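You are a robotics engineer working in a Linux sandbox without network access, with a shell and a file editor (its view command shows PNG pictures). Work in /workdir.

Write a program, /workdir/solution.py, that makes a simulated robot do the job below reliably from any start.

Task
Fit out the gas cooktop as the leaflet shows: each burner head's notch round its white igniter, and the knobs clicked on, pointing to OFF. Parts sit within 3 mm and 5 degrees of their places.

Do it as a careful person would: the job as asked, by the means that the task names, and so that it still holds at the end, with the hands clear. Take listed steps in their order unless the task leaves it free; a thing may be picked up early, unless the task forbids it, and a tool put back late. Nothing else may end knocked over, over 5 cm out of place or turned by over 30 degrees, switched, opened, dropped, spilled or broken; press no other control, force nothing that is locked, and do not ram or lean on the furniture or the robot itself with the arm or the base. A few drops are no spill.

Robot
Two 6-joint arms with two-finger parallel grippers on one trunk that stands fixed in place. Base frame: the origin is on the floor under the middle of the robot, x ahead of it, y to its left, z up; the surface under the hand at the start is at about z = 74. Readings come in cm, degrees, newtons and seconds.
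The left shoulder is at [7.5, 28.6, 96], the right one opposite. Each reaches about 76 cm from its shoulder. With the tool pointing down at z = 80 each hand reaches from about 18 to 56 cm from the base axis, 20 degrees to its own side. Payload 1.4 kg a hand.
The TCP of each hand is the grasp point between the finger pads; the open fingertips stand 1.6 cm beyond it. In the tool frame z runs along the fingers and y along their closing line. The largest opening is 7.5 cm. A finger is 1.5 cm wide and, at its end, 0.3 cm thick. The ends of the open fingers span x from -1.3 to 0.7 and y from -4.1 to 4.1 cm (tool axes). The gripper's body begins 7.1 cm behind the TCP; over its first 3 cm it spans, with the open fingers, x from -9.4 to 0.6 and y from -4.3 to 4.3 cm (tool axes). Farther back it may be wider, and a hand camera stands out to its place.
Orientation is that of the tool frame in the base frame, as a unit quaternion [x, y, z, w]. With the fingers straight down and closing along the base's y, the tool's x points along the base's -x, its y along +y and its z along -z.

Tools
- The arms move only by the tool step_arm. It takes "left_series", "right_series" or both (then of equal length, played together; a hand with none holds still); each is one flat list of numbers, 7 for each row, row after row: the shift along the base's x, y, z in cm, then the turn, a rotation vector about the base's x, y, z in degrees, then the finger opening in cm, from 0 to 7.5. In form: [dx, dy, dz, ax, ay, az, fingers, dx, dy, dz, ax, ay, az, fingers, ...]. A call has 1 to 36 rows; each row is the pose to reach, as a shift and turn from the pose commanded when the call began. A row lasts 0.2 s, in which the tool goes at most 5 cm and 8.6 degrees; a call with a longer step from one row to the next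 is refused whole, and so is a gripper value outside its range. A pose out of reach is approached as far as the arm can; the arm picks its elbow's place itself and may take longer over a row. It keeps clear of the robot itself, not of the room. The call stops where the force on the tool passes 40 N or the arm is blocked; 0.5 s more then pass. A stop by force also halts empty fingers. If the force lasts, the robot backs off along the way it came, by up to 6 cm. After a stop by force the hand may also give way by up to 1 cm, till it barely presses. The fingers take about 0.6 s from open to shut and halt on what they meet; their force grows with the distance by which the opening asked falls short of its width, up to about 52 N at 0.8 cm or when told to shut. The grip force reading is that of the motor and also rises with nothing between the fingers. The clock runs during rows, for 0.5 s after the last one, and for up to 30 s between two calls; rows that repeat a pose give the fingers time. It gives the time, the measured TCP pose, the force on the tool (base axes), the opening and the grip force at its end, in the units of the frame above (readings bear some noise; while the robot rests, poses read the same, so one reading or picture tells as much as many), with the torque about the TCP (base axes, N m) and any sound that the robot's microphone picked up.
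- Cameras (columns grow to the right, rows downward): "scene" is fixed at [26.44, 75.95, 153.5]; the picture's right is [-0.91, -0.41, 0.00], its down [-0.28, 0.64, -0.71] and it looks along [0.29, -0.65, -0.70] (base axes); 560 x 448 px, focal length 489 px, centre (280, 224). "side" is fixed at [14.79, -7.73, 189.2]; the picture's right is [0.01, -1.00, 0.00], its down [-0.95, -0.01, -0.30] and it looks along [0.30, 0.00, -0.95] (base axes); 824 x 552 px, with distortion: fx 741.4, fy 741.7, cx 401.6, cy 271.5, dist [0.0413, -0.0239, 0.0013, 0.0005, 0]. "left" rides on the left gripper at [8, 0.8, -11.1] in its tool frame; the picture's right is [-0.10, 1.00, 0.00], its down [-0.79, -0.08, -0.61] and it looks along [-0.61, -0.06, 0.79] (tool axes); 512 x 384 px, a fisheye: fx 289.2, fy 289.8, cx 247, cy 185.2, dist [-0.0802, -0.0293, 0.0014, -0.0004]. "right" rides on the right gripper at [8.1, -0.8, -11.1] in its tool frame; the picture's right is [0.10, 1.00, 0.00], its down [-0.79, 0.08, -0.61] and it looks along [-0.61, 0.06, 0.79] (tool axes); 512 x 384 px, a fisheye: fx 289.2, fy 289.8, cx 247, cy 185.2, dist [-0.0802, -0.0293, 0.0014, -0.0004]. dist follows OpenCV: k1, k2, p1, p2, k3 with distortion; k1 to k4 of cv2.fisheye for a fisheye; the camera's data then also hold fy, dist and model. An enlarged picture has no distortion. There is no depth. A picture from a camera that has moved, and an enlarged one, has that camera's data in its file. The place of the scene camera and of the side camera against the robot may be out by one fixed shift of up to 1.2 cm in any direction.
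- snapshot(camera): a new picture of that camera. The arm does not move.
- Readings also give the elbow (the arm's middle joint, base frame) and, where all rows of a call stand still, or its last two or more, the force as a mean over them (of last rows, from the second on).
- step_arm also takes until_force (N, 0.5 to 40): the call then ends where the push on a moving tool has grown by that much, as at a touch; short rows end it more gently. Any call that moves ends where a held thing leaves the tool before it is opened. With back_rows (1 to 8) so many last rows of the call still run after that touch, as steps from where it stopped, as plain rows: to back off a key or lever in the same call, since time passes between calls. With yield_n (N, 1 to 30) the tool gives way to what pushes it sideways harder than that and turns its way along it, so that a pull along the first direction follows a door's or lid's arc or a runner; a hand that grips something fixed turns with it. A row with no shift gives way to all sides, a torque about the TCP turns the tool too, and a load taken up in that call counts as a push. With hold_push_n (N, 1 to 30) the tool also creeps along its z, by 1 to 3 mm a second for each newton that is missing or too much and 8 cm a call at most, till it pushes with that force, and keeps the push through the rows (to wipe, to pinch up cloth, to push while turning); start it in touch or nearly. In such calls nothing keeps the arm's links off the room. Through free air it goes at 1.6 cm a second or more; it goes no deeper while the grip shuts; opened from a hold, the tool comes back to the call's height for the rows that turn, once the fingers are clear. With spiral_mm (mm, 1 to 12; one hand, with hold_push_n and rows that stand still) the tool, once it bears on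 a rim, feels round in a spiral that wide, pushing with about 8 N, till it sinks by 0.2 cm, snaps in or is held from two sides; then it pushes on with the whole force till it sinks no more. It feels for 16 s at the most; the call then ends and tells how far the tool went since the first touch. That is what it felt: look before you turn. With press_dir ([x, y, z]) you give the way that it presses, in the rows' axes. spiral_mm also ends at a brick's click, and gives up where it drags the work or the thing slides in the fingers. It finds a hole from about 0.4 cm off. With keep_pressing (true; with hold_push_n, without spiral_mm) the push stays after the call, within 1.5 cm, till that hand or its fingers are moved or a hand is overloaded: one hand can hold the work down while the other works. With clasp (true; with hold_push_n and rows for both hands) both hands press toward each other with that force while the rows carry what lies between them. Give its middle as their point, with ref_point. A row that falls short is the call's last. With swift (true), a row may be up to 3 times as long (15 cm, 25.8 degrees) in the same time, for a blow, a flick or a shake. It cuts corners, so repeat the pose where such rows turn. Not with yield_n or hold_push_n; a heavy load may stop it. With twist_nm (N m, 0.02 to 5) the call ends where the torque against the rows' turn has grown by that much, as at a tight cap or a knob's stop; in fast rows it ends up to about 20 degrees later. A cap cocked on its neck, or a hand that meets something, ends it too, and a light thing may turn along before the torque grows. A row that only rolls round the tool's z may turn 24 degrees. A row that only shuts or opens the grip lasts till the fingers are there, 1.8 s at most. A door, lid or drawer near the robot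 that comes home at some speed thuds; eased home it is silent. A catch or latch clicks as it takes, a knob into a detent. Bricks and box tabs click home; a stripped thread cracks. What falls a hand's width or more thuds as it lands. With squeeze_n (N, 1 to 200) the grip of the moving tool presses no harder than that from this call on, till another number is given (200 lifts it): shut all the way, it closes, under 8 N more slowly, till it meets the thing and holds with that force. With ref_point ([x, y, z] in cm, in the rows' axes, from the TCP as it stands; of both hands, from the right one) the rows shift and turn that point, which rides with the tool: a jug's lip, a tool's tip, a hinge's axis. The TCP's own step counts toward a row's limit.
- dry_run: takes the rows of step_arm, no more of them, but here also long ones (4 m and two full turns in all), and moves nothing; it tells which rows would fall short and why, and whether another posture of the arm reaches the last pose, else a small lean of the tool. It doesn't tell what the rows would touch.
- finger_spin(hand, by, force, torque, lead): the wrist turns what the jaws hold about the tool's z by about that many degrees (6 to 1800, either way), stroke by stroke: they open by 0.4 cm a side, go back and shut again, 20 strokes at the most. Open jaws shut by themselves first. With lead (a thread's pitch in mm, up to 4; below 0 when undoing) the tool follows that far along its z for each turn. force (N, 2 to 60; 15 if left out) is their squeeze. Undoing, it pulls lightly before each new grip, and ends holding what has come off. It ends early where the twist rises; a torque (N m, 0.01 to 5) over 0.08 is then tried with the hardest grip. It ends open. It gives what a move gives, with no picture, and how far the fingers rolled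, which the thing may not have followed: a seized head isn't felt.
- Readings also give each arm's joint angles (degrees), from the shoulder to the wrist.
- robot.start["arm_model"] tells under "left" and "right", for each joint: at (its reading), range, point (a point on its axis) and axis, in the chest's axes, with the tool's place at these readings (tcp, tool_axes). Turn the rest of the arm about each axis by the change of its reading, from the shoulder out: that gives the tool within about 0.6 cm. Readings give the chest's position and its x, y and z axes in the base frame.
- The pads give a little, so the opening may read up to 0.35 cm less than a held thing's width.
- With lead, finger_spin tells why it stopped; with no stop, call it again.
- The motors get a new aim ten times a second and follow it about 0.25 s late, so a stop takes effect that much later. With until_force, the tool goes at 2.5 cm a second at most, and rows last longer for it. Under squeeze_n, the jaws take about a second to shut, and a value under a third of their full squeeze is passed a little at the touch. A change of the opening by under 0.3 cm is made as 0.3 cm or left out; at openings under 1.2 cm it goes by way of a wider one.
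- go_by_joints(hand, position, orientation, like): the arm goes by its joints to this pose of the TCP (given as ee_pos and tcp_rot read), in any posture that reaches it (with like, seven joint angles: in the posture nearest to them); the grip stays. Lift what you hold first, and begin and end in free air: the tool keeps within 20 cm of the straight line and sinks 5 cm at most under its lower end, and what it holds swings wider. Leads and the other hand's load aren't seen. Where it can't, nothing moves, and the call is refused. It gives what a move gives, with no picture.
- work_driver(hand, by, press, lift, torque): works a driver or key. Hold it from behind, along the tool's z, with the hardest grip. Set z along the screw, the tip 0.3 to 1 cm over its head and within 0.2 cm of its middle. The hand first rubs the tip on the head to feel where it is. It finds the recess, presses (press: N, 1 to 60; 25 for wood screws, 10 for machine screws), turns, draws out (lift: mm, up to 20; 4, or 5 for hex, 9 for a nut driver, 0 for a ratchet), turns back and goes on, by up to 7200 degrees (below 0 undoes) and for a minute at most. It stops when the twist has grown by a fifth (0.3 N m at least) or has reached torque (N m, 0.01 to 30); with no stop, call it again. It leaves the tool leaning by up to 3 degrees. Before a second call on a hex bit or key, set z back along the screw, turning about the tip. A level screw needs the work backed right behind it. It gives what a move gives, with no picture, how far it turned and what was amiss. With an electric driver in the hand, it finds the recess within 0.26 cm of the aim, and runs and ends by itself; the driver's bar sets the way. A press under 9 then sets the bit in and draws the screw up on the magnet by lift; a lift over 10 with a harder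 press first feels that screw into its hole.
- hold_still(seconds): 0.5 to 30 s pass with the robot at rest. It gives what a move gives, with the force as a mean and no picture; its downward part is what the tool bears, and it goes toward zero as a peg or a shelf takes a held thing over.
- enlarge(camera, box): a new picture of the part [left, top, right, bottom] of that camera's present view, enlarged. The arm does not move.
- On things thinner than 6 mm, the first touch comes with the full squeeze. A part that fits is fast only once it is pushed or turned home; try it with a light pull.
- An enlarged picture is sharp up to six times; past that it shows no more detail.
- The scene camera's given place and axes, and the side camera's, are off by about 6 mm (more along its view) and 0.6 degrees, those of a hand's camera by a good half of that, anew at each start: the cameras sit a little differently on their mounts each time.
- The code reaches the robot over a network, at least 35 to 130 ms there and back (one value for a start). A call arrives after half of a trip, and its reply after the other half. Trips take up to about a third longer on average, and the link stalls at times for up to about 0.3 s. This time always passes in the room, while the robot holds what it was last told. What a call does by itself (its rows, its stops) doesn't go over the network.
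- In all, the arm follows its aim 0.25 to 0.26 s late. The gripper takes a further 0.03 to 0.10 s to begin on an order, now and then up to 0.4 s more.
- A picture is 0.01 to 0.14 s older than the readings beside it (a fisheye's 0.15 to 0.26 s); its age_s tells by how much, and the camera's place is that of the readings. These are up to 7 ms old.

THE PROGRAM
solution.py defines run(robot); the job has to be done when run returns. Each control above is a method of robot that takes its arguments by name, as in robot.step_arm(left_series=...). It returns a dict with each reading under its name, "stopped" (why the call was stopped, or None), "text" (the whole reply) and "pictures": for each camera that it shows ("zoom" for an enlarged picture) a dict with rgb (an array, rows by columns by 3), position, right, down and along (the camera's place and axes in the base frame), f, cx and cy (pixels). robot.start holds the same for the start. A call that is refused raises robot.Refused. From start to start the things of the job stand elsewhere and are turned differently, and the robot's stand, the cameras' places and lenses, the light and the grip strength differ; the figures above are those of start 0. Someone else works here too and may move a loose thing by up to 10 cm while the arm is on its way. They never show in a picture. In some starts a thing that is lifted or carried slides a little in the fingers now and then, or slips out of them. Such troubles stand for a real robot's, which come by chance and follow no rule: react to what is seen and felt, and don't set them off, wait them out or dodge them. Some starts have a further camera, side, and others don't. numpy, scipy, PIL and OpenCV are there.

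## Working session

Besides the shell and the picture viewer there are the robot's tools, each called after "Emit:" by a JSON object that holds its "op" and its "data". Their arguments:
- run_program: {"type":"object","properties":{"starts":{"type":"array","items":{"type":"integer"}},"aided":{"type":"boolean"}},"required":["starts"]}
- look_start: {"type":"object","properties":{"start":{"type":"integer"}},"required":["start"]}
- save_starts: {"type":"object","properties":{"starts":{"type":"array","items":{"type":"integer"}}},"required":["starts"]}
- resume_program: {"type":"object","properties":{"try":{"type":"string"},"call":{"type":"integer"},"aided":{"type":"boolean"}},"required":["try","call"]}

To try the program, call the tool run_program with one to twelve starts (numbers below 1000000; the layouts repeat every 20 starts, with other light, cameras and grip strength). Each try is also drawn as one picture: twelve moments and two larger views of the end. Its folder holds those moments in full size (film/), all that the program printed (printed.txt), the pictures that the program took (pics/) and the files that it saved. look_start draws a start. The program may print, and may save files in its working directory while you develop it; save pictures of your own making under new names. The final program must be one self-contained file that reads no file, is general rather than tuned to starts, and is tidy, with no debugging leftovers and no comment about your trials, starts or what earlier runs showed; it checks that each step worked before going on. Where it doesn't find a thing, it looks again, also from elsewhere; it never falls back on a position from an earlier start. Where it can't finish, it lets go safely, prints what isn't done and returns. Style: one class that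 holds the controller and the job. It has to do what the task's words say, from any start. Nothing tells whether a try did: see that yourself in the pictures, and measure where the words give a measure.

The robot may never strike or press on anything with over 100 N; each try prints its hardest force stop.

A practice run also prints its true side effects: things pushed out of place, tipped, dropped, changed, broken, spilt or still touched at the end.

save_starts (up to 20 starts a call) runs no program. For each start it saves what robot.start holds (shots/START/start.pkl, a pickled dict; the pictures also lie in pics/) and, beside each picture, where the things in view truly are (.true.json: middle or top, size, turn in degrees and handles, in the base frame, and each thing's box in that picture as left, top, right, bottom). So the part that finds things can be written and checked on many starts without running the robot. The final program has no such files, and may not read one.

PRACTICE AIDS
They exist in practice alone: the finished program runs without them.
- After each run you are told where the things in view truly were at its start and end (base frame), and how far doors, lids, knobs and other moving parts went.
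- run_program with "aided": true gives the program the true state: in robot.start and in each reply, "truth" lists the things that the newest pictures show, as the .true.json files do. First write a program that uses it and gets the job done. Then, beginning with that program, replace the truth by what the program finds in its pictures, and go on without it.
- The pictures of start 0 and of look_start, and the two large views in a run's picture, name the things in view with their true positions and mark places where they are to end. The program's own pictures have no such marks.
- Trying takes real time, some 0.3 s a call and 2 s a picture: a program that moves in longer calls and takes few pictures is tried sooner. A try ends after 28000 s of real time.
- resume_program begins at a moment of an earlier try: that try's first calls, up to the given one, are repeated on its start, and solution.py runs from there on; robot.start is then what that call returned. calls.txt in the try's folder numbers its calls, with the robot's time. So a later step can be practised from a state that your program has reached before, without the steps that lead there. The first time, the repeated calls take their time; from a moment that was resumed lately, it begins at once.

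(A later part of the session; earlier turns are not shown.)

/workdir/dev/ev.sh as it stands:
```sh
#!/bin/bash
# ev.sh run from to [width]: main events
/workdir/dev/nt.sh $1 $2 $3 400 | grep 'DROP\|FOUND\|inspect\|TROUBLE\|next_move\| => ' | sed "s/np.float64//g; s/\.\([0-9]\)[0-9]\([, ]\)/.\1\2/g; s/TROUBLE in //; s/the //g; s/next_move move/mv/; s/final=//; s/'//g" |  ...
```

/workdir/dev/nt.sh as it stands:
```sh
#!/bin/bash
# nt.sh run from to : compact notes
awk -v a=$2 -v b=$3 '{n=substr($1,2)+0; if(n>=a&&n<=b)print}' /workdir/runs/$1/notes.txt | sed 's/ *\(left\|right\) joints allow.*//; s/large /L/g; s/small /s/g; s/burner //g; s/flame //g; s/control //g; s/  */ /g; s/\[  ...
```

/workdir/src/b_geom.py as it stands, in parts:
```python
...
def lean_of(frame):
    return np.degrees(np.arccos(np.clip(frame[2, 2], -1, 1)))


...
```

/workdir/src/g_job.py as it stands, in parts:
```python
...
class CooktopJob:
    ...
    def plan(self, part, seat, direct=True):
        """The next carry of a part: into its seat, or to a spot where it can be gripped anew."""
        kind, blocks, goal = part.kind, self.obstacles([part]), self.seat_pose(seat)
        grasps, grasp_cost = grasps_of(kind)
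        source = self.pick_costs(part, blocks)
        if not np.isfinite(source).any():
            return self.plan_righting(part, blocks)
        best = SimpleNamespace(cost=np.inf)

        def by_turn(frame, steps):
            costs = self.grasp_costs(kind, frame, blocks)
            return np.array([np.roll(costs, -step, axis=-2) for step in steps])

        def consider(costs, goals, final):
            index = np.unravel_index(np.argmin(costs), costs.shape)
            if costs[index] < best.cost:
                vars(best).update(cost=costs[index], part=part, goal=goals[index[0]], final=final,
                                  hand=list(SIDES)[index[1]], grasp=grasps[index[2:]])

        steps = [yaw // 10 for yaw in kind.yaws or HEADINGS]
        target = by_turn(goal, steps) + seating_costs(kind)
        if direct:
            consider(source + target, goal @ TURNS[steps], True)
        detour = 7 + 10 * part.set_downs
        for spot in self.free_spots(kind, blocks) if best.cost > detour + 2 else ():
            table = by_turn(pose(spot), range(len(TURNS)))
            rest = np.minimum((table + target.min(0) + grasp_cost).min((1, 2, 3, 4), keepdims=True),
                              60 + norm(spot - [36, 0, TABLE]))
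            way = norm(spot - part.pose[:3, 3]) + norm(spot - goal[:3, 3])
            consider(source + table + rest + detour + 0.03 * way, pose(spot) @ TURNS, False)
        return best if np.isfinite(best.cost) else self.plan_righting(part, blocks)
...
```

```bash
cd /workdir && cp -r src tmp/src_033 && for r in runs/033_* runs/032_*; do n=$(basename $r); c=$(grep -c "FOUND.*\(knob\|head\).* l[5-9][0-9]\.\|FOUND.*\(knob\|head\).* l1[01][0-9]\." $r/notes.txt); echo $n $c; done; dev/ev.sh 033_start916 0 99999 170 | tail -40
```

```text
033_start800 0
033_start808 2
033_start813 3
033_start903 2
033_start910 1
033_start911 1
033_start912 0
033_start914 3
033_start915 1
033_start916 1
033_start918 2
033_start919 0
032_start800 0
032_start801 0
032_start802 1
032_start803 1
032_start804 0
032_start805 1
032_start806 1
032_start807 1
032_start808 1
032_start809 1
032_start813 1
032_start817 2
[504] !! travel fd 
[513] FOUND scene grate (59.2,-32.2,79.5 y14.5 l11.2) truth[2.4 5.5 -3.59] y-76 l11
[513] mv 4.7 right T(57.0,-34.0,85.7 h14.2 t32.7) -> T(52.9,-19.0,83.8 h0.3 t35.0) True
[517] !! approach grate is not where it was 
[524] FOUND scene grate (59.2,-32.2,79.5 y14.5 l11.2) truth[2.4 5.5 -3.59] y-76 l11
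[524] mv 10.5 right T(52.8,-35.1,85.8 h14.2 t28.0) -> T(48.5,-19.0,83.6 h0.3 t30.0) True
[556] => [(grate, (56.0,-19.0,77.5 y0.1 l0.1), True, truth[1.4 1.9 0.1 ] y-90 l0)]
[561] mv 1.0 left T(43.1,37.7,76.0 h-35.2 t25.0) -> T(43.2,-4.3,79.7 h-39.7 t25.0) True
[574] DROP knob row 7 (43.8,15.9,82.1 y2.5 l1.6)
[576] !! travel fd 
[583] FOUND scene knob T(36.2,19.9,76.4 h-2.8 t0.3) truth[-1.3 -1.8 -0.02] y104 l0
[583] mv 48.8 left T(35.5,19.3,76.4 h40.0 t55.0) -> T(31.3,37.1,76.6 h120.0 t42.5) False
[589] !! approach knob is not where it was 
[602] FOUND scene knob T(36.2,19.9,76.4 h0.0 t0.5) truth[-1.3 -1.8 -0.02] y104 l0
[602] mv 48.8 left T(36.1,20.8,76.4 h-85.0 t55.0) -> T(31.3,37.1,76.6 h120.0 t42.5) False
[626] => [(knob, (31.6,36.9,74.0 y35.9 l0.0), False, truth[4.2 1.0 0.58] y-57 l90)]
[630] FOUND scene knob (33.4,37.2,75.7 y-9.1 l90.0) truth[1.8 1.7 0.04] y-57 l90
[630] mv 24.6 left T(34.3,35.6,76.7 h-56.4 t40.6) -> T(42.7,-3.9,79.5 h-39.7 t50.0) True
[670] => [(knob, (44.7,-2.8,76.0 y-14.1 l7.2), False, truth[0.5 0.3 1.6 ] y-14 l0)]
[676] mv 16.5 right T(44.2,-2.9,79.6 h5.8 t37.2) -> T(43.4,-4.5,81.2 h20.3 t30.0) True
[681] !! approach nothing near knob can be seen 
[688] mv 19.4 left T(44.2,-2.8,79.6 h-4.1 t37.2) -> T(43.4,-4.5,81.2 h10.3 t30.0) True
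[698] !! pick left arm was stopped: stopped in row 1 (left hand): force on tool passed its limit at 45 N (readings are from after stop); commanded pose is now measured on
[706] mv 24.5 right T(44.2,-2.9,79.6 h5.8 t37.2) -> T(43.4,-4.5,81.2 h20.3 t30.0) True
[710] !! approach nothing near knob can be seen 
[717] mv 24.6 left T(44.2,-2.9,79.6 h5.8 t37.2) -> T(43.4,-4.5,81.2 h20.3 t30.0) True
[726] !! pick fingers do not get round knob 
[734] mv 32.2 right T(44.2,-2.8,79.6 h-4.1 t37.2) -> T(43.4,-4.5,81.2 h10.3 t30.0) True
[744] !! pick right arm was stopped: stopped in row 1 (right hand): force on tool passed its limit at 46 N (readings are from after stop); commanded pose is now measured 
[752] mv 32.6 left T(44.2,-2.9,79.6 h5.8 t37.2) -> T(43.4,-4.5,81.2 h20.3 t30.0) True
[768] !! travel left arm was stopped: stopped in row 3 (left hand): held thing left tool; commanded pose is now measured one 
[775] FOUND scene knob (43.6,-4.1,78.0 y-0.0 l14.5) truth[1.5 1.5 0.37] y-2 l15
[775] mv 7.4 left T(42.9,-3.2,81.0 h-79.1 t36.9) -> T(43.4,-4.2,80.8 h-79.7 t25.0) True
[808] => [(knob, (43.5,-4.5,77.7 y-0.9 l0.4), True, truth[1.7 2.0 -0.05] y-1 l0)]
[809] mv 1.6 right T(33.1,15.6,76.0 h64.2 t30.0) -> T(43.2,-13.2,79.7 h-39.7 t30.0) True
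[826] DROP knob row 11 (43.5,-4.1,81.8 y34.9 l1.7)
[828] !! travel fd 
[834] FOUND scene knob (41.8,-0.0,77.6 y48.3 l0.0) truth[1.5 2.0 -0.02] y48 l0
[834] mv 2.3 right T(41.8,-0.4,80.7 h88.3 t25.0) -> T(43.2,-13.8,80.8 h40.3 t25.0) True
[869] => [(knob, (43.5,-13.5,77.7 y0.5 l0.4), True, truth[1.6 2.0 -0.04] y0 l0)]
```

```bash
cd /workdir && python3 - <<'E'
p='src/g_job.py'
s=open(p).read()
s=s.replace('''        """The next carry of a part: into its seat, or to a spot where it can be gripped anew."""
''','''        """The next carry of a part: into its seat, or to a spot where it can be gripped anew.

        A part whose turn matters is stood upright first if it lies on its side.
        """
''')
s=s.replace('''        if direct:
            consider(source + target''','''        if direct and (kind.yaws is None or lean_of(part.pose) < 50):
            consider(source + target''')
open(p,'w').write(s)
E
diff tmp/src_033/g_job.py src/g_job.py; ./build.sh dev
```

```text
687c687,690
<         """The next carry of a part: into its seat, or to a spot where it can be gripped anew."""
---
>         """The next carry of a part: into its seat, or to a spot where it can be gripped anew.
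> 
>         A part whose turn matters is stood upright first if it lies on its side.
>         """
707c710
<         if direct:
---
>         if direct and (kind.yaws is None or lean_of(part.pose) < 50):
2333 solution.py
```

Emit:
{"op": "run_program", "data": {"starts": [916,918,914,813,808,903,910,915], "aided": true}}

```text
start 916: the program ran to its end; ended at 4339 s after 2237 calls; force stops 0; side effects: ck knob0 on the floor; picture: runs/034_start916/film.png
truly, at the start (base frame, cm): large burner head middle [32.6, 7.4, 75.2], turned -32.0 degrees; large flame ring middle [53.4, -43.5, 74.7], turned 66.0 degrees; large burner cap middle [34.6, -29.7, 74.7], turned 56.0 degrees; burner grate middle [71.7, 31.1, 76.9], turned 150.0 degrees; small burner head middle [53.4, 21.7, 75.2], turned -33.0 degrees; small flame ring middle [44.7, -39.1, 74.7], turned 158.0 degrees; small burner cap middle [61.4, -53.8, 74.7], turned 174.0 degrees; burner grate middle [73.3, -41.4, 76.9], turned -178.0 degrees; control knob middle [34.9, 18.1, 75.2], turned 14.0 degrees; control knob middle [45.3, 39.3, 75.2], turned -85.0 degrees
truly, at the end (base frame, cm): large burner head middle [57.6, 3.0, 78.9], turned -90.0 degrees; large flame ring middle [57.6, 3.1, 80.3], turned 71.0 degrees; large burner cap middle [57.7, 3.1, 81.1], turned 13.0 degrees; burner grate middle [57.6, 3.0, 80.5], turned -180.0 degrees; small burner head middle [57.5, -17.0, 78.9], turned -90.0 degrees; small flame ring middle [57.5, -17.0, 80.3], turned -150.0 degrees; small burner cap middle [57.5, -17.1, 81.1], turned 78.0 degrees; burner grate middle [57.6, -17.0, 80.5], turned 180.0 degrees; control knob middle [-15.8, 62.1, 1.8], turned -165.0 degrees; control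 knob middle [45.2, -2.5, 78.9], turned -90.0 degrees
T: the small burner head is not where it was
T: the small burner head is turned otherwise than it seemed
T: the small burner head is turned otherwise than it seemed
T: the small burner head has shifted too far in the fingers
T: the fingers do not get round the burner grate
T: the control knob is not where it was
T: the control knob is turned otherwise than it seemed
T: no control knob is within reach for the small burner's stem
T: the control knob is not where it was
T: the control knob is not where it was
T: no control knob is within reach for the small burner's stem
T: the control knob is not where it was
T: no control knob is within reach for the small burner's stem
T: no control knob is within reach for the small burner's stem
T: no control knob is within reach for the small burner's stem
T: no control knob is within reach for the small burner's stem
Not done: the small burner's stem has no control knob.

start 918: the program ran to its end; ended at 1103 s after 694 calls; force stops 0; side effects: none; picture: runs/034_start918/film.png
truly, at the start (base frame, cm): large burner head middle [30.6, 25.9, 75.2], turned 165.0 degrees; large flame ring middle [45.3, -20.7, 74.7], turned 75.0 degrees; large burner cap middle [45.2, -39.7, 74.7], turned 39.0 degrees; burner grate middle [68.7, 42.7, 76.9], turned -94.0 degrees; small burner head middle [50.0, 35.2, 75.2], turned 180.0 degrees; small flame ring middle [38.0, -2.9, 74.7], turned 71.0 degrees; small burner cap middle [36.6, -13.6, 74.7], turned 162.0 degrees; burner grate middle [79.2, -30.9, 76.9], turned -179.0 degrees; control knob middle [31.8, 9.0, 75.2], turned -87.0 degrees; control knob middle [40.5, 44.1, 75.2], turned 116.0 degrees
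truly, at the end (base frame, cm): large burner head middle [57.6, 13.0, 78.9], turned -92.0 degrees; large flame ring middle [57.6, 13.1, 80.3], turned 67.0 degrees; large burner cap middle [57.6, 13.2, 81.1], turned 52.0 degrees; burner grate middle [57.5, 13.1, 80.5], turned -90.0 degrees; small burner head middle [57.5, -7.0, 78.9], turned -90.0 degrees; small flame ring middle [57.6, -7.1, 80.3], turned 42.0 degrees; small burner cap middle [57.5, -7.1, 81.1], turned 153.0 degrees; burner grate middle [57.5, -6.9, 80.5], turned -180.0 degrees; control knob middle [45.2, -1.5, 78.9], turned -90.0 degrees; control knob middle [45.2, 7.5, 78.9], turned -91.0 degrees

start 914: the program ran to its end; ended at 1191 s after 733 calls; force stops 0; side effects: none; picture: runs/034_start914/film.png
truly, at the start (base frame, cm): large burner head middle [45.8, 32.5, 75.3], turned -31.0 degrees; large flame ring middle [45.3, -41.6, 74.7], turned -109.0 degrees; large burner cap middle [50.1, -32.3, 74.7], turned 55.0 degrees; burner grate middle [66.7, 32.0, 76.9], turned 46.0 degrees; small burner head middle [36.5, 10.1, 75.2], turned -131.0 degrees; small flame ring middle [54.6, -45.3, 74.7], turned 86.0 degrees; small burner cap middle [42.8, -51.2, 74.7], turned 35.0 degrees; burner grate middle [76.9, -43.1, 76.9], turned -48.0 degrees; control knob middle [55.5, 16.1, 75.2], turned 108.0 degrees; control knob middle [35.1, 19.0, 75.2], turned 124.0 degrees
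truly, at the end (base frame, cm): large burner head middle [57.6, 3.0, 78.9], turned -90.0 degrees; large flame ring middle [57.6, 3.0, 80.3], turned -92.0 degrees; large burner cap middle [57.5, 3.0, 81.1], turned 163.0 degrees; burner grate middle [57.6, 3.0, 80.5], turned 90.0 degrees; small burner head middle [57.5, -17.0, 78.9], turned -90.0 degrees; small flame ring middle [57.5, -17.0, 80.3], turned 46.0 degrees; small burner cap middle [57.5, -17.0, 81.1], turned 88.0 degrees; burner grate middle [57.4, -17.1, 80.5], turned 0.0 degrees; control knob middle [45.2, -11.5, 78.9], turned -90.0 degrees; control knob middle [45.2, -2.5, 78.9], turned -90.0 degrees
T: the left row 5 (left hand): the held thing left the tool
T: the right row 4 (right hand): the held thing left the tool
T: the right row 3 (right hand): the held thing left the tool

start 813: the program ran to its end; ended at 1087 s after 698 calls; force stops 0; side effects: none; picture: runs/034_start813/film.png
truly, at the start (base frame, cm): large burner head middle [31.9, 12.8, 75.2], turned -3.0 degrees; large flame ring middle [29.3, -4.7, 74.7], turned 159.0 degrees; large burner cap middle [59.9, -20.6, 74.7], turned -176.0 degrees; burner grate middle [67.6, 51.2, 76.9], turned -121.0 degrees; small burner head middle [47.5, 47.5, 75.3], turned -130.0 degrees; small flame ring middle [52.5, -38.2, 74.7], turned -38.0 degrees; small burner cap middle [37.0, 4.0, 74.7], turned -93.0 degrees; burner grate middle [78.8, -28.4, 76.9], turned -161.0 degrees; control knob middle [41.3, 40.6, 75.2], turned 88.0 degrees; control knob middle [28.0, 26.2, 75.2], turned 29.0 degrees
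truly, at the end (base frame, cm): large burner head middle [57.5, 18.0, 78.9], turned -90.0 degrees; large flame ring middle [57.5, 18.0, 80.3], turned -152.0 degrees; large burner cap middle [57.5, 18.0, 81.1], turned -47.0 degrees; burner grate middle [57.4, 17.9, 80.5], turned -90.0 degrees; small burner head middle [33.8, 35.2, 76.2], turned -160.0 degrees; small flame ring middle [52.5, -38.2, 74.7], turned -38.0 degrees; small burner cap middle [37.0, 4.0, 74.7], turned -93.0 degrees; burner grate middle [78.8, -28.4, 76.9], turned -161.0 degrees; control knob middle [45.2, 12.5, 78.9], turned -90.0 degrees; control knob middle [45.2, 3.5, 78.9], turned -90.0 degrees
e force on the tool changed by as much as was asked; the commanded pose now lies on the row's line, as far along as the tool got
T: the left row 3 (left hand): the force on the tool changed by as much as was asked; the commanded pose now lies on the row's line, as far along as the tool got
T: the left row 4 (left hand): the held thing left the tool
T: the left row 3 (left hand): the force on the tool changed by as much as was asked; the commanded pose now lies on the row's line, as far along as the tool got
T: the left row 3 (left hand): the force on the tool changed by as much as was asked; the commanded pose now lies on the row's line, as far along as the tool got
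T: the left row 3 (left hand): the force on the tool changed by as much as was asked; the commanded pose now lies on the row's line, as far along as the tool got
T: the left row 3 (left hand): the force on the tool changed by as much as was asked; the commanded pose now lies on the row's line, as far along as the tool got
T: the left row 3 (left hand): the force on the tool changed by as much as was asked; the commanded pose now lies on the row's line, as far along as the tool got
T: the left row 3 (left hand): the force on the tool changed by as much as was asked; the commanded pose now lies on the row's line, as far along as the tool got
T: the left row 3 (left hand): the force on the tool changed by as much as was asked; the commanded pose now lies on the row's line, as far along as the tool got
T: the left row 3 (left hand): the force on the tool changed by as much as was asked; the commanded pose now lies on the row's line, as far along as the tool got
T: the left row 3 (left hand): the force on the tool changed by as much as was asked; the commanded pose now lies on the row's line, as far along as the tool got
T: the left row 3 (left hand): the force on the tool changed by as much as was asked; the commanded pose now lies on the row's line, as far along as the tool got
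T: the left row 3 (left hand): the force on the tool changed by as much as was asked; the commanded pose now lies on the row's line, as far along as the tool got
T: the left row 3 (left hand): the force on the tool changed by as much as was asked; the commanded pose now lies on the row's line, as far along as the tool got
Not done: the small burner has no small burner head.
Not done: the small burner has no small flame ring.
Not done: the small burner has no small burner cap.
Not done: the small burner has no burner grate.

start 808: the program ran to its end; ended at 1258 s after 799 calls; force stops 0; side effects: none; picture: runs/034_start808/film.png
truly, at the start (base frame, cm): large burner head middle [33.4, 32.9, 75.2], turned -82.0 degrees; large flame ring middle [33.0, -29.1, 74.7], turned -88.0 degrees; large burner cap middle [55.3, -48.5, 74.7], turned -117.0 degrees; burner grate middle [76.3, 30.6, 76.9], turned -175.0 degrees; small burner head middle [51.6, 29.7, 75.2], turned -58.0 degrees; small flame ring middle [42.9, -41.6, 74.7], turned -74.0 degrees; small burner cap middle [36.3, -18.9, 74.7], turned 73.0 degrees; burner grate middle [76.7, -48.6, 76.9], turned 10.0 degrees; control knob middle [57.8, 19.2, 75.2], turned -74.0 degrees; control knob middle [60.7, 29.2, 75.2], turned 147.0 degrees
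truly, at the end (base frame, cm): large burner head middle [57.5, 3.0, 78.9], turned -90.0 degrees; large flame ring middle [57.6, 3.1, 80.3], turned -28.0 degrees; large burner cap middle [57.6, 3.1, 81.1], turned -4.0 degrees; burner grate middle [57.6, 3.0, 80.5], turned 180.0 degrees; small burner head middle [57.5, -17.1, 78.9], turned -90.0 degrees; small flame ring middle [57.6, -17.1, 80.3], turned -92.0 degrees; small burner cap middle [57.6, -17.0, 81.1], turned 53.0 degrees; burner grate middle [57.6, -17.0, 80.5], turned 0.0 degrees; control knob middle [45.2, -11.5, 78.9], turned -90.0 degrees; control knob middle [45.2, -2.5, 78.9], turned -90.0 degrees
T: the burner grate cannot be lined up
T: the burner grate is not where it was
T: the burner grate cannot be lined up

start 903: the program ran to its end; ended at 1208 s after 765 calls; force stops 0; side effects: none; picture: runs/034_start903/film.png
truly, at the start (base frame, cm): large burner head middle [36.6, 14.0, 75.2], turned 34.0 degrees; large flame ring middle [37.7, -27.0, 74.7], turned 99.0 degrees; large burner cap middle [60.4, -14.5, 74.7], turned -36.0 degrees; burner grate middle [65.0, 56.7, 76.9], turned 61.0 degrees; small burner head middle [27.4, 47.8, 75.2], turned 35.0 degrees; small flame ring middle [37.0, -4.6, 74.7], turned -30.0 degrees; small burner cap middle [48.8, -16.8, 74.7], turned 121.0 degrees; burner grate middle [59.9, -31.6, 76.9], turned 86.0 degrees; control knob middle [41.7, 49.6, 75.2], turned 71.0 degrees; control knob middle [28.6, 21.1, 75.2], turned 54.0 degrees
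truly, at the end (base frame, cm): large burner head middle [57.5, 23.0, 78.9], turned -90.0 degrees; large flame ring middle [57.5, 23.0, 80.3], turned -177.0 degrees; large burner cap middle [57.6, 23.1, 81.1], turned -92.0 degrees; burner grate middle [57.6, 22.9, 80.5], turned 90.0 degrees; small burner head middle [57.6, 3.0, 78.9], turned -90.0 degrees; small flame ring middle [57.6, 3.0, 80.3], turned -25.0 degrees; small burner cap middle [57.7, 3.0, 81.1], turned -158.0 degrees; burner grate middle [57.4, 3.0, 80.5], turned 90.0 degrees; control knob middle [45.2, 17.5, 78.9], turned -90.0 degrees; control knob middle [45.2, 8.5, 78.9], turned -91.0 degrees
T: the small burner head is not where it was
T: the left row 7 (left hand): the held thing left the tool
T: the left row 8 (left hand): the held thing left the tool

start 910: the program ran to its end; ended at 1118 s after 679 calls; force stops 0; side effects: none; picture: runs/034_start910/film.png
truly, at the start (base frame, cm): large burner head middle [26.5, 27.5, 75.2], turned 77.0 degrees; large flame ring middle [31.3, -3.1, 74.7], turned -34.0 degrees; large burner cap middle [48.1, -32.8, 74.7], turned -173.0 degrees; burner grate middle [70.0, 37.0, 76.9], turned 169.0 degrees; small burner head middle [48.3, 47.4, 75.2], turned 174.0 degrees; small flame ring middle [42.2, -23.4, 74.7], turned 159.0 degrees; small burner cap middle [42.0, -41.8, 74.7], turned -110.0 degrees; burner grate middle [63.1, -32.5, 76.9], turned -104.0 degrees; control knob middle [39.5, 22.9, 75.2], turned 92.0 degrees; control knob middle [37.5, 30.4, 75.2], turned -91.0 degrees
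truly, at the end (base frame, cm): large burner head middle [57.6, 13.0, 78.9], turned -90.0 degrees; large flame ring middle [57.6, 13.0, 80.3], turned -51.0 degrees; large burner cap middle [57.7, 13.0, 81.1], turned -143.0 degrees; burner grate middle [57.5, 13.1, 80.5], turned 180.0 degrees; small burner head middle [57.5, -7.0, 78.9], turned -90.0 degrees; small flame ring middle [57.6, -7.0, 80.3], turned 60.0 degrees; small burner cap middle [57.6, -7.0, 81.1], turned -8.0 degrees; burner grate middle [57.5, -7.1, 80.5], turned -180.0 degrees; control knob middle [45.2, -1.5, 78.9], turned -90.0 degrees; control knob middle [45.2, 7.5, 78.9], turned -90.0 degrees
T: the left row 4 (left hand): the held thing left the tool
T: the small burner head is not where it was
T: the left row 5 (left hand): the held thing left the tool
T: the right row 5 (right hand): the held thing left the tool

start 915: the program ran to its end; ended at 1234 s after 708 calls; force stops 0; side effects: none; picture: runs/034_start915/film.png
truly, at the start (base frame, cm): large burner head middle [38.7, -6.9, 75.2], turned -162.0 degrees; large flame ring middle [33.4, -33.3, 74.7], turned 47.0 degrees; large burner cap middle [35.9, -16.3, 74.7], turned 115.0 degrees; burner grate middle [77.3, 26.4, 76.9], turned 95.0 degrees; small burner head middle [35.5, 6.1, 75.2], turned -135.0 degrees; small flame ring middle [40.0, -47.6, 74.7], turned 61.0 degrees; small burner cap middle [58.3, -37.6, 74.7], turned 80.0 degrees; burner grate middle [74.8, -45.6, 76.9], turned -53.0 degrees; control knob middle [58.8, 22.5, 75.2], turned -104.0 degrees; control knob middle [46.2, 19.2, 75.2], turned -5.0 degrees
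truly, at the end (base frame, cm): large burner head middle [62.6, 3.0, 78.9], turned -90.0 degrees; large flame ring middle [62.6, 3.0, 80.3], turned 108.0 degrees; large burner cap middle [62.6, 3.0, 81.1], turned 78.0 degrees; burner grate middle [62.6, 2.9, 80.5], turned 90.0 degrees; small burner head middle [62.6, -17.0, 78.9], turned -90.0 degrees; small flame ring middle [62.6, -17.0, 80.3], turned 161.0 degrees; small burner cap middle [62.6, -17.0, 81.1], turned 31.0 degrees; burner grate middle [62.4, -16.9, 80.5], turned 0.0 degrees; control knob middle [50.2, -11.5, 78.9], turned -90.0 degrees; control knob middle [50.2, -2.5, 78.9], turned -90.0 degrees
T: the right row 5 (right hand): the held thing left the tool
T: the large burner cap is not where it was
T: the right row 5 (right hand): the held thing left the tool
```

```bash
cd /workdir && dev/ev.sh 034_start916 556 99999 190 | head -40; echo ------; dev/ev.sh 034_start813 0 99999 190 | head -50
```

```text
[582] => [(grate, (55.9,1.0,77.5 y90.7 l0.2), True, truth[1.6 1.9 0.06] y-90 l0)]
[587] mv 2.9 right T(68.3,-43.3,80.0 h2.7 t50.0) -> T(52.5,-19.0,83.6 h0.3 t50.0) True
[597] !! pick fingers do not get round grate 
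[603] mv 8.0 right T(64.0,-43.6,79.8 h3.6 t45.0) -> T(48.1,-19.0,83.4 h0.3 t45.0) True
[619] DROP grate row 10 (60.1,-22.2,86.2 y1.6 l3.6)
[621] !! travel fd 
[630] FOUND scene grate (57.7,-31.4,80.0 y14.8 l18.2) truth[2.3 5.5 -3.61] y-76 l18
[630] mv 7.0 right T(55.5,-34.0,85.9 h14.8 t34.6) -> T(53.0,-19.0,83.8 h0.3 t30.0) True
[660] => [(grate, (56.1,-19.0,77.5 y0.4 l0.2), True, truth[1.4 2.0 0.11] y-90 l0)]
[665] mv 1.1 left T(43.1,37.7,76.0 h-35.2 t25.0) -> T(43.2,-4.3,79.7 h-39.7 t25.0) True
[677] DROP knob row 7 (43.8,16.0,82.2 y3.0 l1.5)
[679] !! travel fd 
[686] FOUND scene knob (44.1,23.6,74.0 y8.9 l0.0) truth[1.7 0. 1.08] y8 l0
[686] mv 2.4 left T(43.8,23.7,77.1 h-31.1 t25.0) -> T(43.2,-4.3,80.8 h-39.7 t25.0) True
[718] => [(knob, (43.5,-4.6,77.6 y0.3 l0.3), True, truth[1.6 2.1 0.04] y0 l0)]
[719] mv 1.5 right T(33.1,15.6,76.0 h64.4 t30.0) -> T(43.2,-13.2,79.7 h-39.7 t30.0) True
[736] DROP knob row 12 (44.0,-6.4,82.2 y29.4 l3.9)
[738] !! travel fd 
[825] FOUND right knob (33.3,66.9,75.8 y171.8 l89.6) truth[13.0 -69.6 3.09] y0 l0
[825] mv 15.3 left T(31.5,67.2,76.7 h171.9 t39.6) -> T(35.2,-5.3,75.8 h-40.0 t50.0) False
[830] !! approach knob is not where it was 
[866] FOUND scene knob T(43.9,-30.1,80.3 h-92.3 t45.8) truth[1.2 28.5 -0.64] y0 l0
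[866] mv 22.7 right T(43.9,-31.3,80.8 h-90.0 t40.0) -> T(35.3,-28.9,76.3 h-60.0 t52.5) False
[870] inspect -> (39.7,-19.2,75.8 y0.1 l93.5) truth[4.2 16.7 3.1 ] y0 l0
[871] !! approach knob is turned otherwise than it seemed 
[875] !! carry no knob is within reach for sburners stem 
[909] FOUND scene knob T(43.9,-30.1,80.3 h-92.0 t45.7) truth[1.2 28.5 -0.64] y0 l0
[909] mv 30.3 right T(43.9,-31.4,80.7 h90.0 t45.0) -> T(35.7,-28.8,76.5 h100.0 t42.5) False
[913] !! approach knob is not where it was 
[949] FOUND scene knob T(43.9,-30.1,80.3 h-92.2 t45.7) truth[1.2 28.5 -0.64] y0 l0
[949] mv 30.8 right T(43.9,-31.3,80.8 h-90.0 t40.0) -> T(35.3,-28.9,76.3 h-60.0 t52.5) False
[952] !! approach knob is not where it was 
[1185] !! carry no knob is within reach for sburners stem 
[1331] FOUND left knob T(42.0,-24.3,80.0 h-176.8 t66.3) truth[4.2 21.9 -0.65] y0 l0
[1331] mv 13.0 right T(40.5,-24.3,80.4 h-0.0 t55.0) -> T(35.6,-23.1,76.1 h110.0 t37.5) False
[1338] !! approach knob is not where it was 
[1566] !! carry no knob is within reach for sburners stem 
[1792] !! carry no knob is within reach for sburners stem 
[2011] !! carry no knob is within reach for sburners stem 
[2230] !! carry no knob is within reach for sburners stem 
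------
[39] FOUND side wooden strip (44.1,40.0,74.0 y0.1 l0.0) 
[40] FOUND side Lhead (30.5,13.3,74.0 y87.6 l0.0) truth[1.4 -0.5 -0.05] y87 l0
[42] FOUND side shead (46.0,48.1,74.0 y-40.1 l0.0) truth[1.4 -0.6 0.05] y-40 l3
[43] FOUND side Lring (27.9,-4.1,74.0 y0.0 l0.0) truth[1.3 -0.5 0.05] y-111 l0
[44] FOUND side sring (51.3,-37.8,74.0 y0.0 l0.0) truth[1.1 -0.3 0.05] y52 l0
[45] FOUND side Lcap (58.7,-20.1,74.0 y-0.0 l0.0) truth[1.1 -0.4 0. ] y-86 l0
[46] FOUND side scap (35.6,4.5,74.0 y-0.0 l0.0) truth[1.3 -0.5 0. ] y-3 l0
[47] FOUND side grate (66.2,51.8,74.0 y59.4 l0.0) truth[1.3 -0.6 0.06] y-31 l0
[48] FOUND side grate (77.8,-27.9,74.0 y19.3 l0.0) truth[0.9 -0.4 0.06] y-71 l0
[49] FOUND side knob (26.6,26.7,74.0 y118.7 l0.0) truth[1.3 -0.5 -0.02] y119 l0
[50] FOUND side knob (39.9,41.1,74.0 y178.4 l0.0) truth[1.3 -0.5 -0.02] y178 l0
[51] mv 1.7 left T(30.2,13.1,76.4 h47.6 t20.0) -> T(55.9,18.8,80.0 h-39.9 t20.0) True
[64] DROP Lhead row 4 (38.9,13.0,82.2 y58.9 l0.2)
[66] !! travel fd 
[74] FOUND side Lhead (35.7,12.7,74.0 y68.3 l0.0) truth[1.3 -0.6 -0.05] y68 l0
[74] mv 1.7 left T(35.3,12.6,76.4 h8.3 t30.0) -> T(55.9,19.0,80.0 h-59.9 t30.0) True
[79] inspect -> (35.7,12.7,74.0 y68.3 l0.0) truth[1.3 -0.6 -0.05] y68 l0
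[101] => [(Lhead, (56.1,18.6,77.6 y0.2 l0.1), True, truth[1.3 -0.6 -0.04] y0 l0)]
[103] mv 10.2 left T(45.8,47.8,76.4 h49.9 t20.0) -> T(51.8,35.7,76.4 h60.0 t20.0) False
[116] DROP shead row 4 (52.1,35.9,78.1 y-30.3 l0.4)
[118] !! travel fd 
[128] FOUND side shead T(50.6,32.4,76.5 h-168.2 t0.7) truth[1.3 -0.6 -0.07] y-168 l180
[130] FOUND side grate (63.2,57.3,74.0 y58.3 l0.0) truth[1.3 -0.6 0.06] y-32 l0
[130] mv 60.9 left T(50.3,33.1,75.8 h-65.0 t45.0) -> T(31.8,36.4,76.9 h110.0 t42.5) False
[134] inspect -> T(50.6,32.4,76.5 h-168.2 t0.7) truth[1.3 -0.6 -0.07] y-168 l180
[157] => [(shead, (31.6,36.9,74.0 y-146.7 l0.0), False, truth[2.1 -1.7 0.95] y-70 l90)]
[161] FOUND side shead (31.9,36.9,76.1 y-130.1 l89.5) truth[1.4 -0.6 -0. ] y-70 l90
[161] mv 35.7 left T(32.5,34.9,77.2 h-69.5 t35.6) -> T(35.4,29.0,76.1 h60.0 t55.0) False
[167] !! pick left arm was stopped: stopped in row 3 (left hand): force on tool changed by as much as was asked; commanded pose now lies on rows line, as far along as tool got 
[171] mv 59.7 left T(32.5,34.9,77.2 h-69.7 t36.8) -> T(35.4,29.0,76.1 h60.0 t55.0) False
[178] !! pick left arm was stopped: stopped in row 3 (left hand): force on tool changed by as much as was asked; commanded pose now lies on rows line, as far along as tool got 
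[182] mv 67.5 left T(32.5,34.9,77.2 h-69.7 t36.8) -> T(35.4,29.0,76.1 h60.0 t55.0) False
[187] !! pick left arm was stopped: stopped in row 3 (left hand): force on tool changed by as much as was asked; commanded pose now lies on rows line, as far along as tool got 
[191] mv 75.6 left T(32.5,34.9,77.2 h-69.7 t36.8) -> T(35.4,29.0,76.1 h60.0 t55.0) False
[196] !! pick left arm was stopped: stopped in row 3 (left hand): force on tool changed by as much as was asked; commanded pose now lies on rows line, as far along as tool got 
[200] mv 84.0 left T(32.5,34.9,77.2 h-69.8 t36.9) -> T(35.4,29.0,76.1 h60.0 t55.0) False
[205] !! pick left arm was stopped: stopped in row 3 (left hand): force on tool changed by as much as was asked; commanded pose now lies on rows line, as far along as tool got 
[209] mv 91.7 left T(32.5,34.9,77.2 h-69.9 t36.8) -> T(35.4,29.0,76.1 h60.0 t55.0) False
[214] !! pick left arm was stopped: stopped in row 3 (left hand): force on tool changed by as much as was asked; commanded pose now lies on rows line, as far along as tool got 
[218] mv 99.6 left T(32.5,34.9,77.2 h-69.7 t36.8) -> T(35.4,29.0,76.1 h60.0 t55.0) False
[223] !! pick left arm was stopped: stopped in row 3 (left hand): force on tool changed by as much as was asked; commanded pose now lies on rows line, as far along as tool got 
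[227] mv 107.7 left T(32.5,34.9,77.2 h-69.7 t36.8) -> T(35.4,29.0,76.1 h60.0 t55.0) False
[232] !! pick left arm was stopped: stopped in row 3 (left hand): force on tool changed by as much as was asked; commanded pose now lies on rows line, as far along as tool got 
[236] mv 115.2 left T(32.5,34.9,77.2 h-69.9 t36.8) -> T(35.4,29.0,76.1 h60.0 t55.0) False
[241] !! pick left arm was stopped: stopped in row 3 (left hand): force on tool changed by as much as was asked; commanded pose now lies on rows line, as far along as tool got 
[245] mv 123.5 left T(32.5,34.9,77.2 h-69.7 t36.8) -> T(35.4,29.0,76.1 h60.0 t55.0) False
[250] !! pick left arm was stopped: stopped in row 3 (left hand): force on tool changed by as much as was asked; commanded pose now lies on rows line, as far along as tool got 
[254] mv 0.8 left T(27.9,-3.7,76.0 h-100.0 t25.0) -> T(55.8,18.6,81.6 h-9.9 t25.0) True
[266] DROP Lring row 12 (40.6,1.4,82.9 y35.1 l1.5)
[268] !! travel fd 
```

View /workdir/runs/034_start813/film.png

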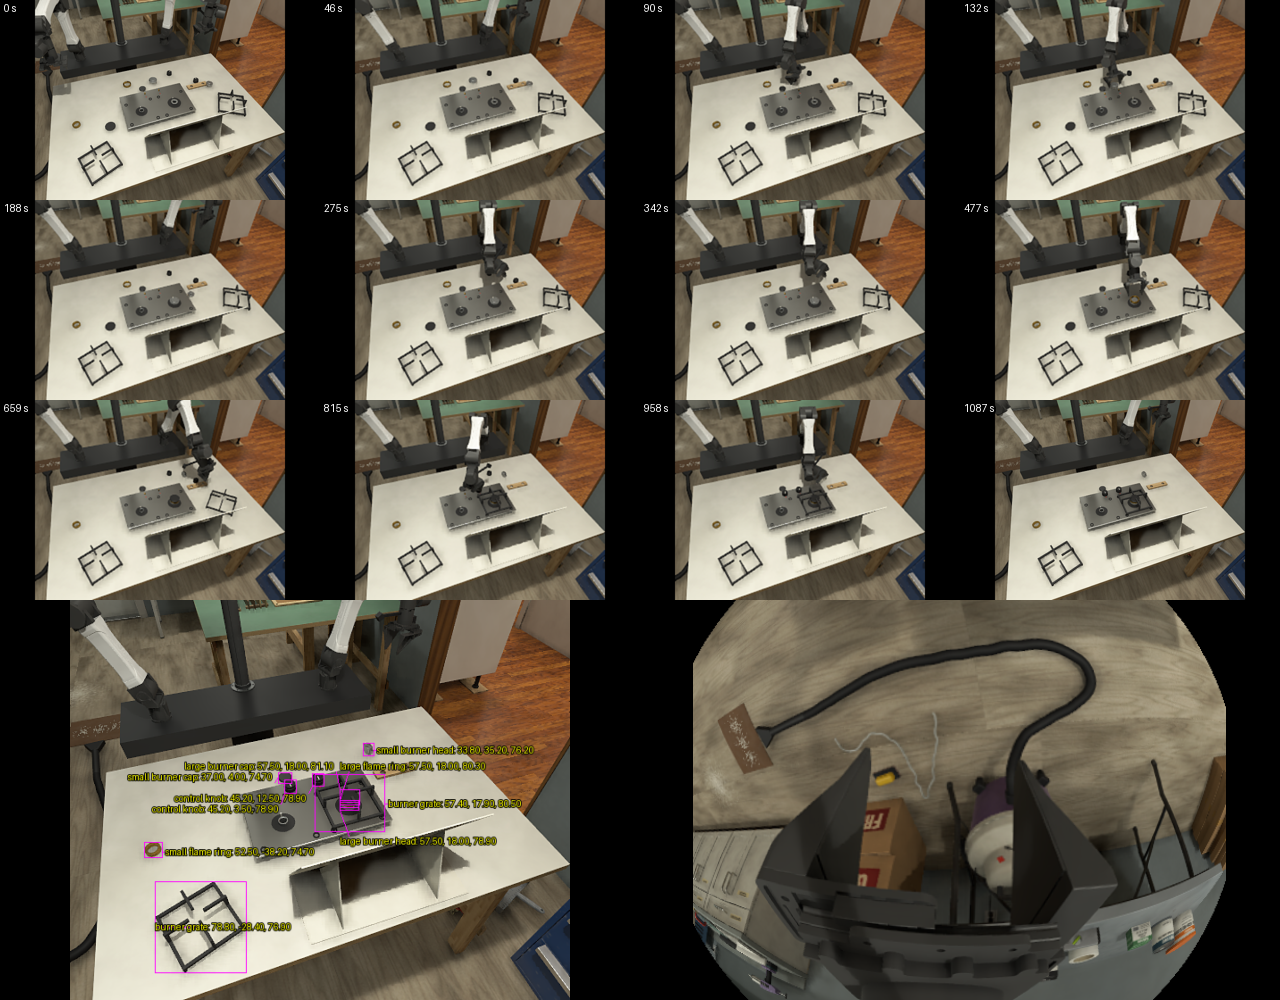

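```bash
cd /workdir && dev/nt.sh 034_start813 161 182 230; echo; dev/ev.sh 033_start813 100 260 190 | head -30
```

```text
[161] find shead s0.39 c137 d[0.12 -0.43 -0.16] r[-14.3 0.8 1. ] 1.9s
[161] yaw 60 ev18.0
[161] find shead s0.63 c231 d[0.19 -0.04 -0.1 ] r[-2.5 -0.5 -0.6] 0.6s
[161] yaw -60 ev18.0
[161] find shead s0.23 c73 d[0.32 -0.02 0.32] r[16.9 -8.4 -3. ] 0.4s
[161] find shead s0.63 c229 d[0.1 1.71 1.28] r[22.9 25.6 2.6] 1.0s
[161] yaw -68 ev18.1
[161] find shead s0.31 c113 d[-0.38 -0.11 0.11] r[-1.5 16.2 6.7] 0.9s
[161] yaw 136 ev0.0
[161] find shead s0.43 c154 d[0.16 0.32 -0.1 ] r[6.8 5.8 -1.1] 0.6s
[161] yaw -164 ev0.0
[161] find shead s0.47 c153 d[0.03 -0.13 -0.45] r[0. -0.1 0.3] 0.5s
[161] examine_fallen side shead (32.57,34.34,76.20 y96.0 l90.0) 6 -> [('(31.95,36.97,76.19 y-130.1 l89.5)', 0.76)] truth[1.42 -0.6 -0. ] y-70 l90
[161] FOUND side shead (31.95,36.97,76.19 y-130.1 l89.5) truth[1.42 -0.6 -0. ] y-70 l90
[161] -> [0]
[161] next_move move 35.7 left T(32.52,34.92,77.26 h-69.5 t35.6) -> T(35.47,29.07,76.13 h60.0 t55.0) final=False
[161] approach left shead T(-0.37,-1.01,2.13 h70.0 t55.0)
[161] travel left T(32.52,34.92,77.26 h-69.5 t35.6)
[162] ~l n25 d[33.5 -14.7 -10.98] r136.4 got[33.29 -14.54 -11.15] F[2. 0. -0.7] w6.09/0.1 
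[163] ~l n8 d[2.96 -10.16 0. ] r40.2 got[2.84 -10.18 -0.02] F[0.1 -0.5 -0.9] w6.09/0.0 
[164] find shead s0.65 c325 d[0.68 -0.06 0.69] r[-1. 1.1 0.1] 0.8s
[164] yaw 180 ev0.9
[164] err [-1.03 0.56 0.33] [1.24 2. 0.2 ]
[164] pick left shead T(-0.37,-1.01,2.13 h70.0 t55.0)
[165] ~l n7 d[-0.02 -1.04 -2.42] r2.0 got[0.05 -1.03 -2.27] F[-0.8 -0.1 0.7] w6.09/0.0 
[166] find shead s0.77 c521 d[0.09 -0.07 -0.02] r[-0.1 -0.5 0.1] 0.7s
[166] yaw 58 ev1.4
[166] err [-0.93 0.58 0.31] [1.24 2. 0.2 ]
[167] ~l n3 d[-0.16 -0.02 -3.78] r1.1 got[-0.21 0.06 -2.89] F[-1.2 -3.1 3.2] w6.07/0.0 {'until_force': 15} stopped in row 3 (left hand): the force on the tool changed by as much as was asked; the commanded pose now lies on the row
[167] !! TROUBLE in pick the left arm was stopped: stopped in row 3 (left hand): the force on the tool changed by as much as was asked; the commanded pose now lies on the row's line, as far along as the tool got 
[167] recover
[168] ~r n1 d[0 0 0] r0.0 got[0. 0. 0.] F[-0.2 1.4 -0.3] w7.5/0.1 {'seconds': 1.0} 
[169] ~l n3 d[0. 0. 5.05] r0.0 got[0.11 -0.02 4.74] F[-0.1 0.2 -0.9] w6.09/0.1 
[169] check_table
[171] next_move move 59.7 left T(32.52,34.90,77.25 h-69.7 t36.8) -> T(35.47,29.07,76.13 h60.0 t55.0) final=False
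[171] approach left shead T(-0.37,-1.01,2.13 h70.0 t55.0)
[171] travel left T(32.52,34.90,77.25 h-69.7 t36.8)
[172] ~l n3 d[-0.06 -0.06 0.37] r1.1 got[0.06 -0.08 0.46] F[-0.3 -0.4 0. ] w6.09/0.1 
[173] find shead s0.70 c304 d[-0.04 0.02 0.01] r[0.3 -0.2 -0.5] 0.7s
[173] yaw 24 ev0.1
[173] err [-0.98 0.57 0.3 ] [1.24 2. 0.2 ]
[173] pick left shead T(-0.37,-1.01,2.13 h70.0 t55.0)
[174] ~l n7 d[-0.07 0.04 -2.43] r0.6 got[-0.27 0.08 -2.17] F[-0.5 -0.8 0.9] w6.09/0.0 
[175] find shead s0.75 c509 d[0.04 0.03 -0.01] r[-0.3 0.2 0.4] 0.3s
[175] yaw -28 ev0.9
[175] err [-0.95 0.57 0.35] [1.24 2. 0.2 ]
[176] ~l n7 d[0.17 -0.05 -0.31] r0.9 got[0.14 -0.07 -0.49] F[-0.2 -0.9 0.6] w6.09/0.0 
[177] find shead s0.77 c523 d[0.03 -0.02 -0.01] r[0. -0. 0.1] 0.3s
[177] yaw 58 ev0.8
[177] err [-0.92 0.57 0.35] [1.24 2. 0.2 ]
[178] ~l n3 d[-0.01 0.02 -3.46] r0.5 got[-0.16 0.2 -2.49] F[-0.3 -1.3 1.4] w6.09/0.1 {'until_force': 15} stopped in row 3 (left hand): the force on the tool changed by as much as was asked; the commanded pose now lies on the row's
[178] !! TROUBLE in pick the left arm was stopped: stopped in row 3 (left hand): the force on the tool changed by as much as was asked; the commanded pose now lies on the row's line, as far along as the tool got 
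[178] recover
[179] ~r n1 d[0 0 0] r0.0 got[0. 0. 0.] F[0.1 0.2 -1. ] w7.5/0.0 {'seconds': 1.0} 
[180] ~l n3 d[0. 0. 4.96] r0.0 got[0.06 -0.08 4.71] F[-0.6 0.1 -0.5] w6.09/0.1 
[180] check_table
[182] next_move move 67.5 left T(32.52,34.90,77.25 h-69.7 t36.8) -> T(35.47,29.07,76.13 h60.0 t55.0) final=False
[182] approach left shead T(-0.37,-1.01,2.13 h70.0 t55.0)
[182] travel left T(32.52,34.90,77.25 h-69.7 t36.8)

[101] => [(Lhead, (56.3,18.6,77.6 y0.0 l0.0), True, truth[1.3 -0.6 -0.04] y0 l0)]
[103] mv 10.2 left T(45.8,47.8,76.4 h49.9 t20.0) -> T(51.8,35.7,76.4 h60.0 t20.0) False
[116] DROP shead row 4 (52.1,35.9,78.0 y-30.2 l0.8)
[118] !! travel fd 
[126] FOUND side shead T(49.5,32.0,76.5 h-167.4 t0.5) truth[1.3 -0.5 -0.06] y-168 l180
[126] mv 60.6 left T(49.2,32.7,75.8 h-65.0 t45.0) -> T(31.7,36.4,76.9 h120.0 t42.5) False
[130] inspect -> T(49.5,32.0,76.5 h-167.4 t0.5) truth[1.3 -0.5 -0.06] y-168 l180
[152] => [(shead, (31.4,36.9,74.0 y-137.4 l0.0), False, truth[1.3 -2.2 0.95] y-59 l90)]
[156] FOUND side shead (28.9,35.2,76.1 y-38.5 l89.5) truth[1.4 -0.5 0.03] y-59 l90
[156] mv 11.2 left T(30.0,33.4,77.2 h-59.4 t34.5) -> T(55.2,-1.0,79.8 h-19.9 t55.0) True
[186] => [(shead, (56.1,-1.3,77.7 y0.4 l0.5), True, truth[1.3 -0.6 -0.05] y0 l0)]
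[188] mv 0.8 left T(27.9,-3.7,76.0 h-100.0 t25.0) -> T(55.8,18.6,81.6 h-9.9 t25.0) True
[201] DROP Lring row 12 (52.9,12.9,83.0 y73.2 l2.9)
[203] !! travel fd 
[211] FOUND side Lring (48.8,8.2,77.6 y120.0 l0.0) truth[1.2 -0.7 0.45] y-50 l0
[211] mv 6.1 left T(48.4,8.4,79.6 h-30.0 t30.0) -> T(55.7,18.7,81.6 h-9.9 t30.0) True
[257] !! insert Lring does not go in 
```

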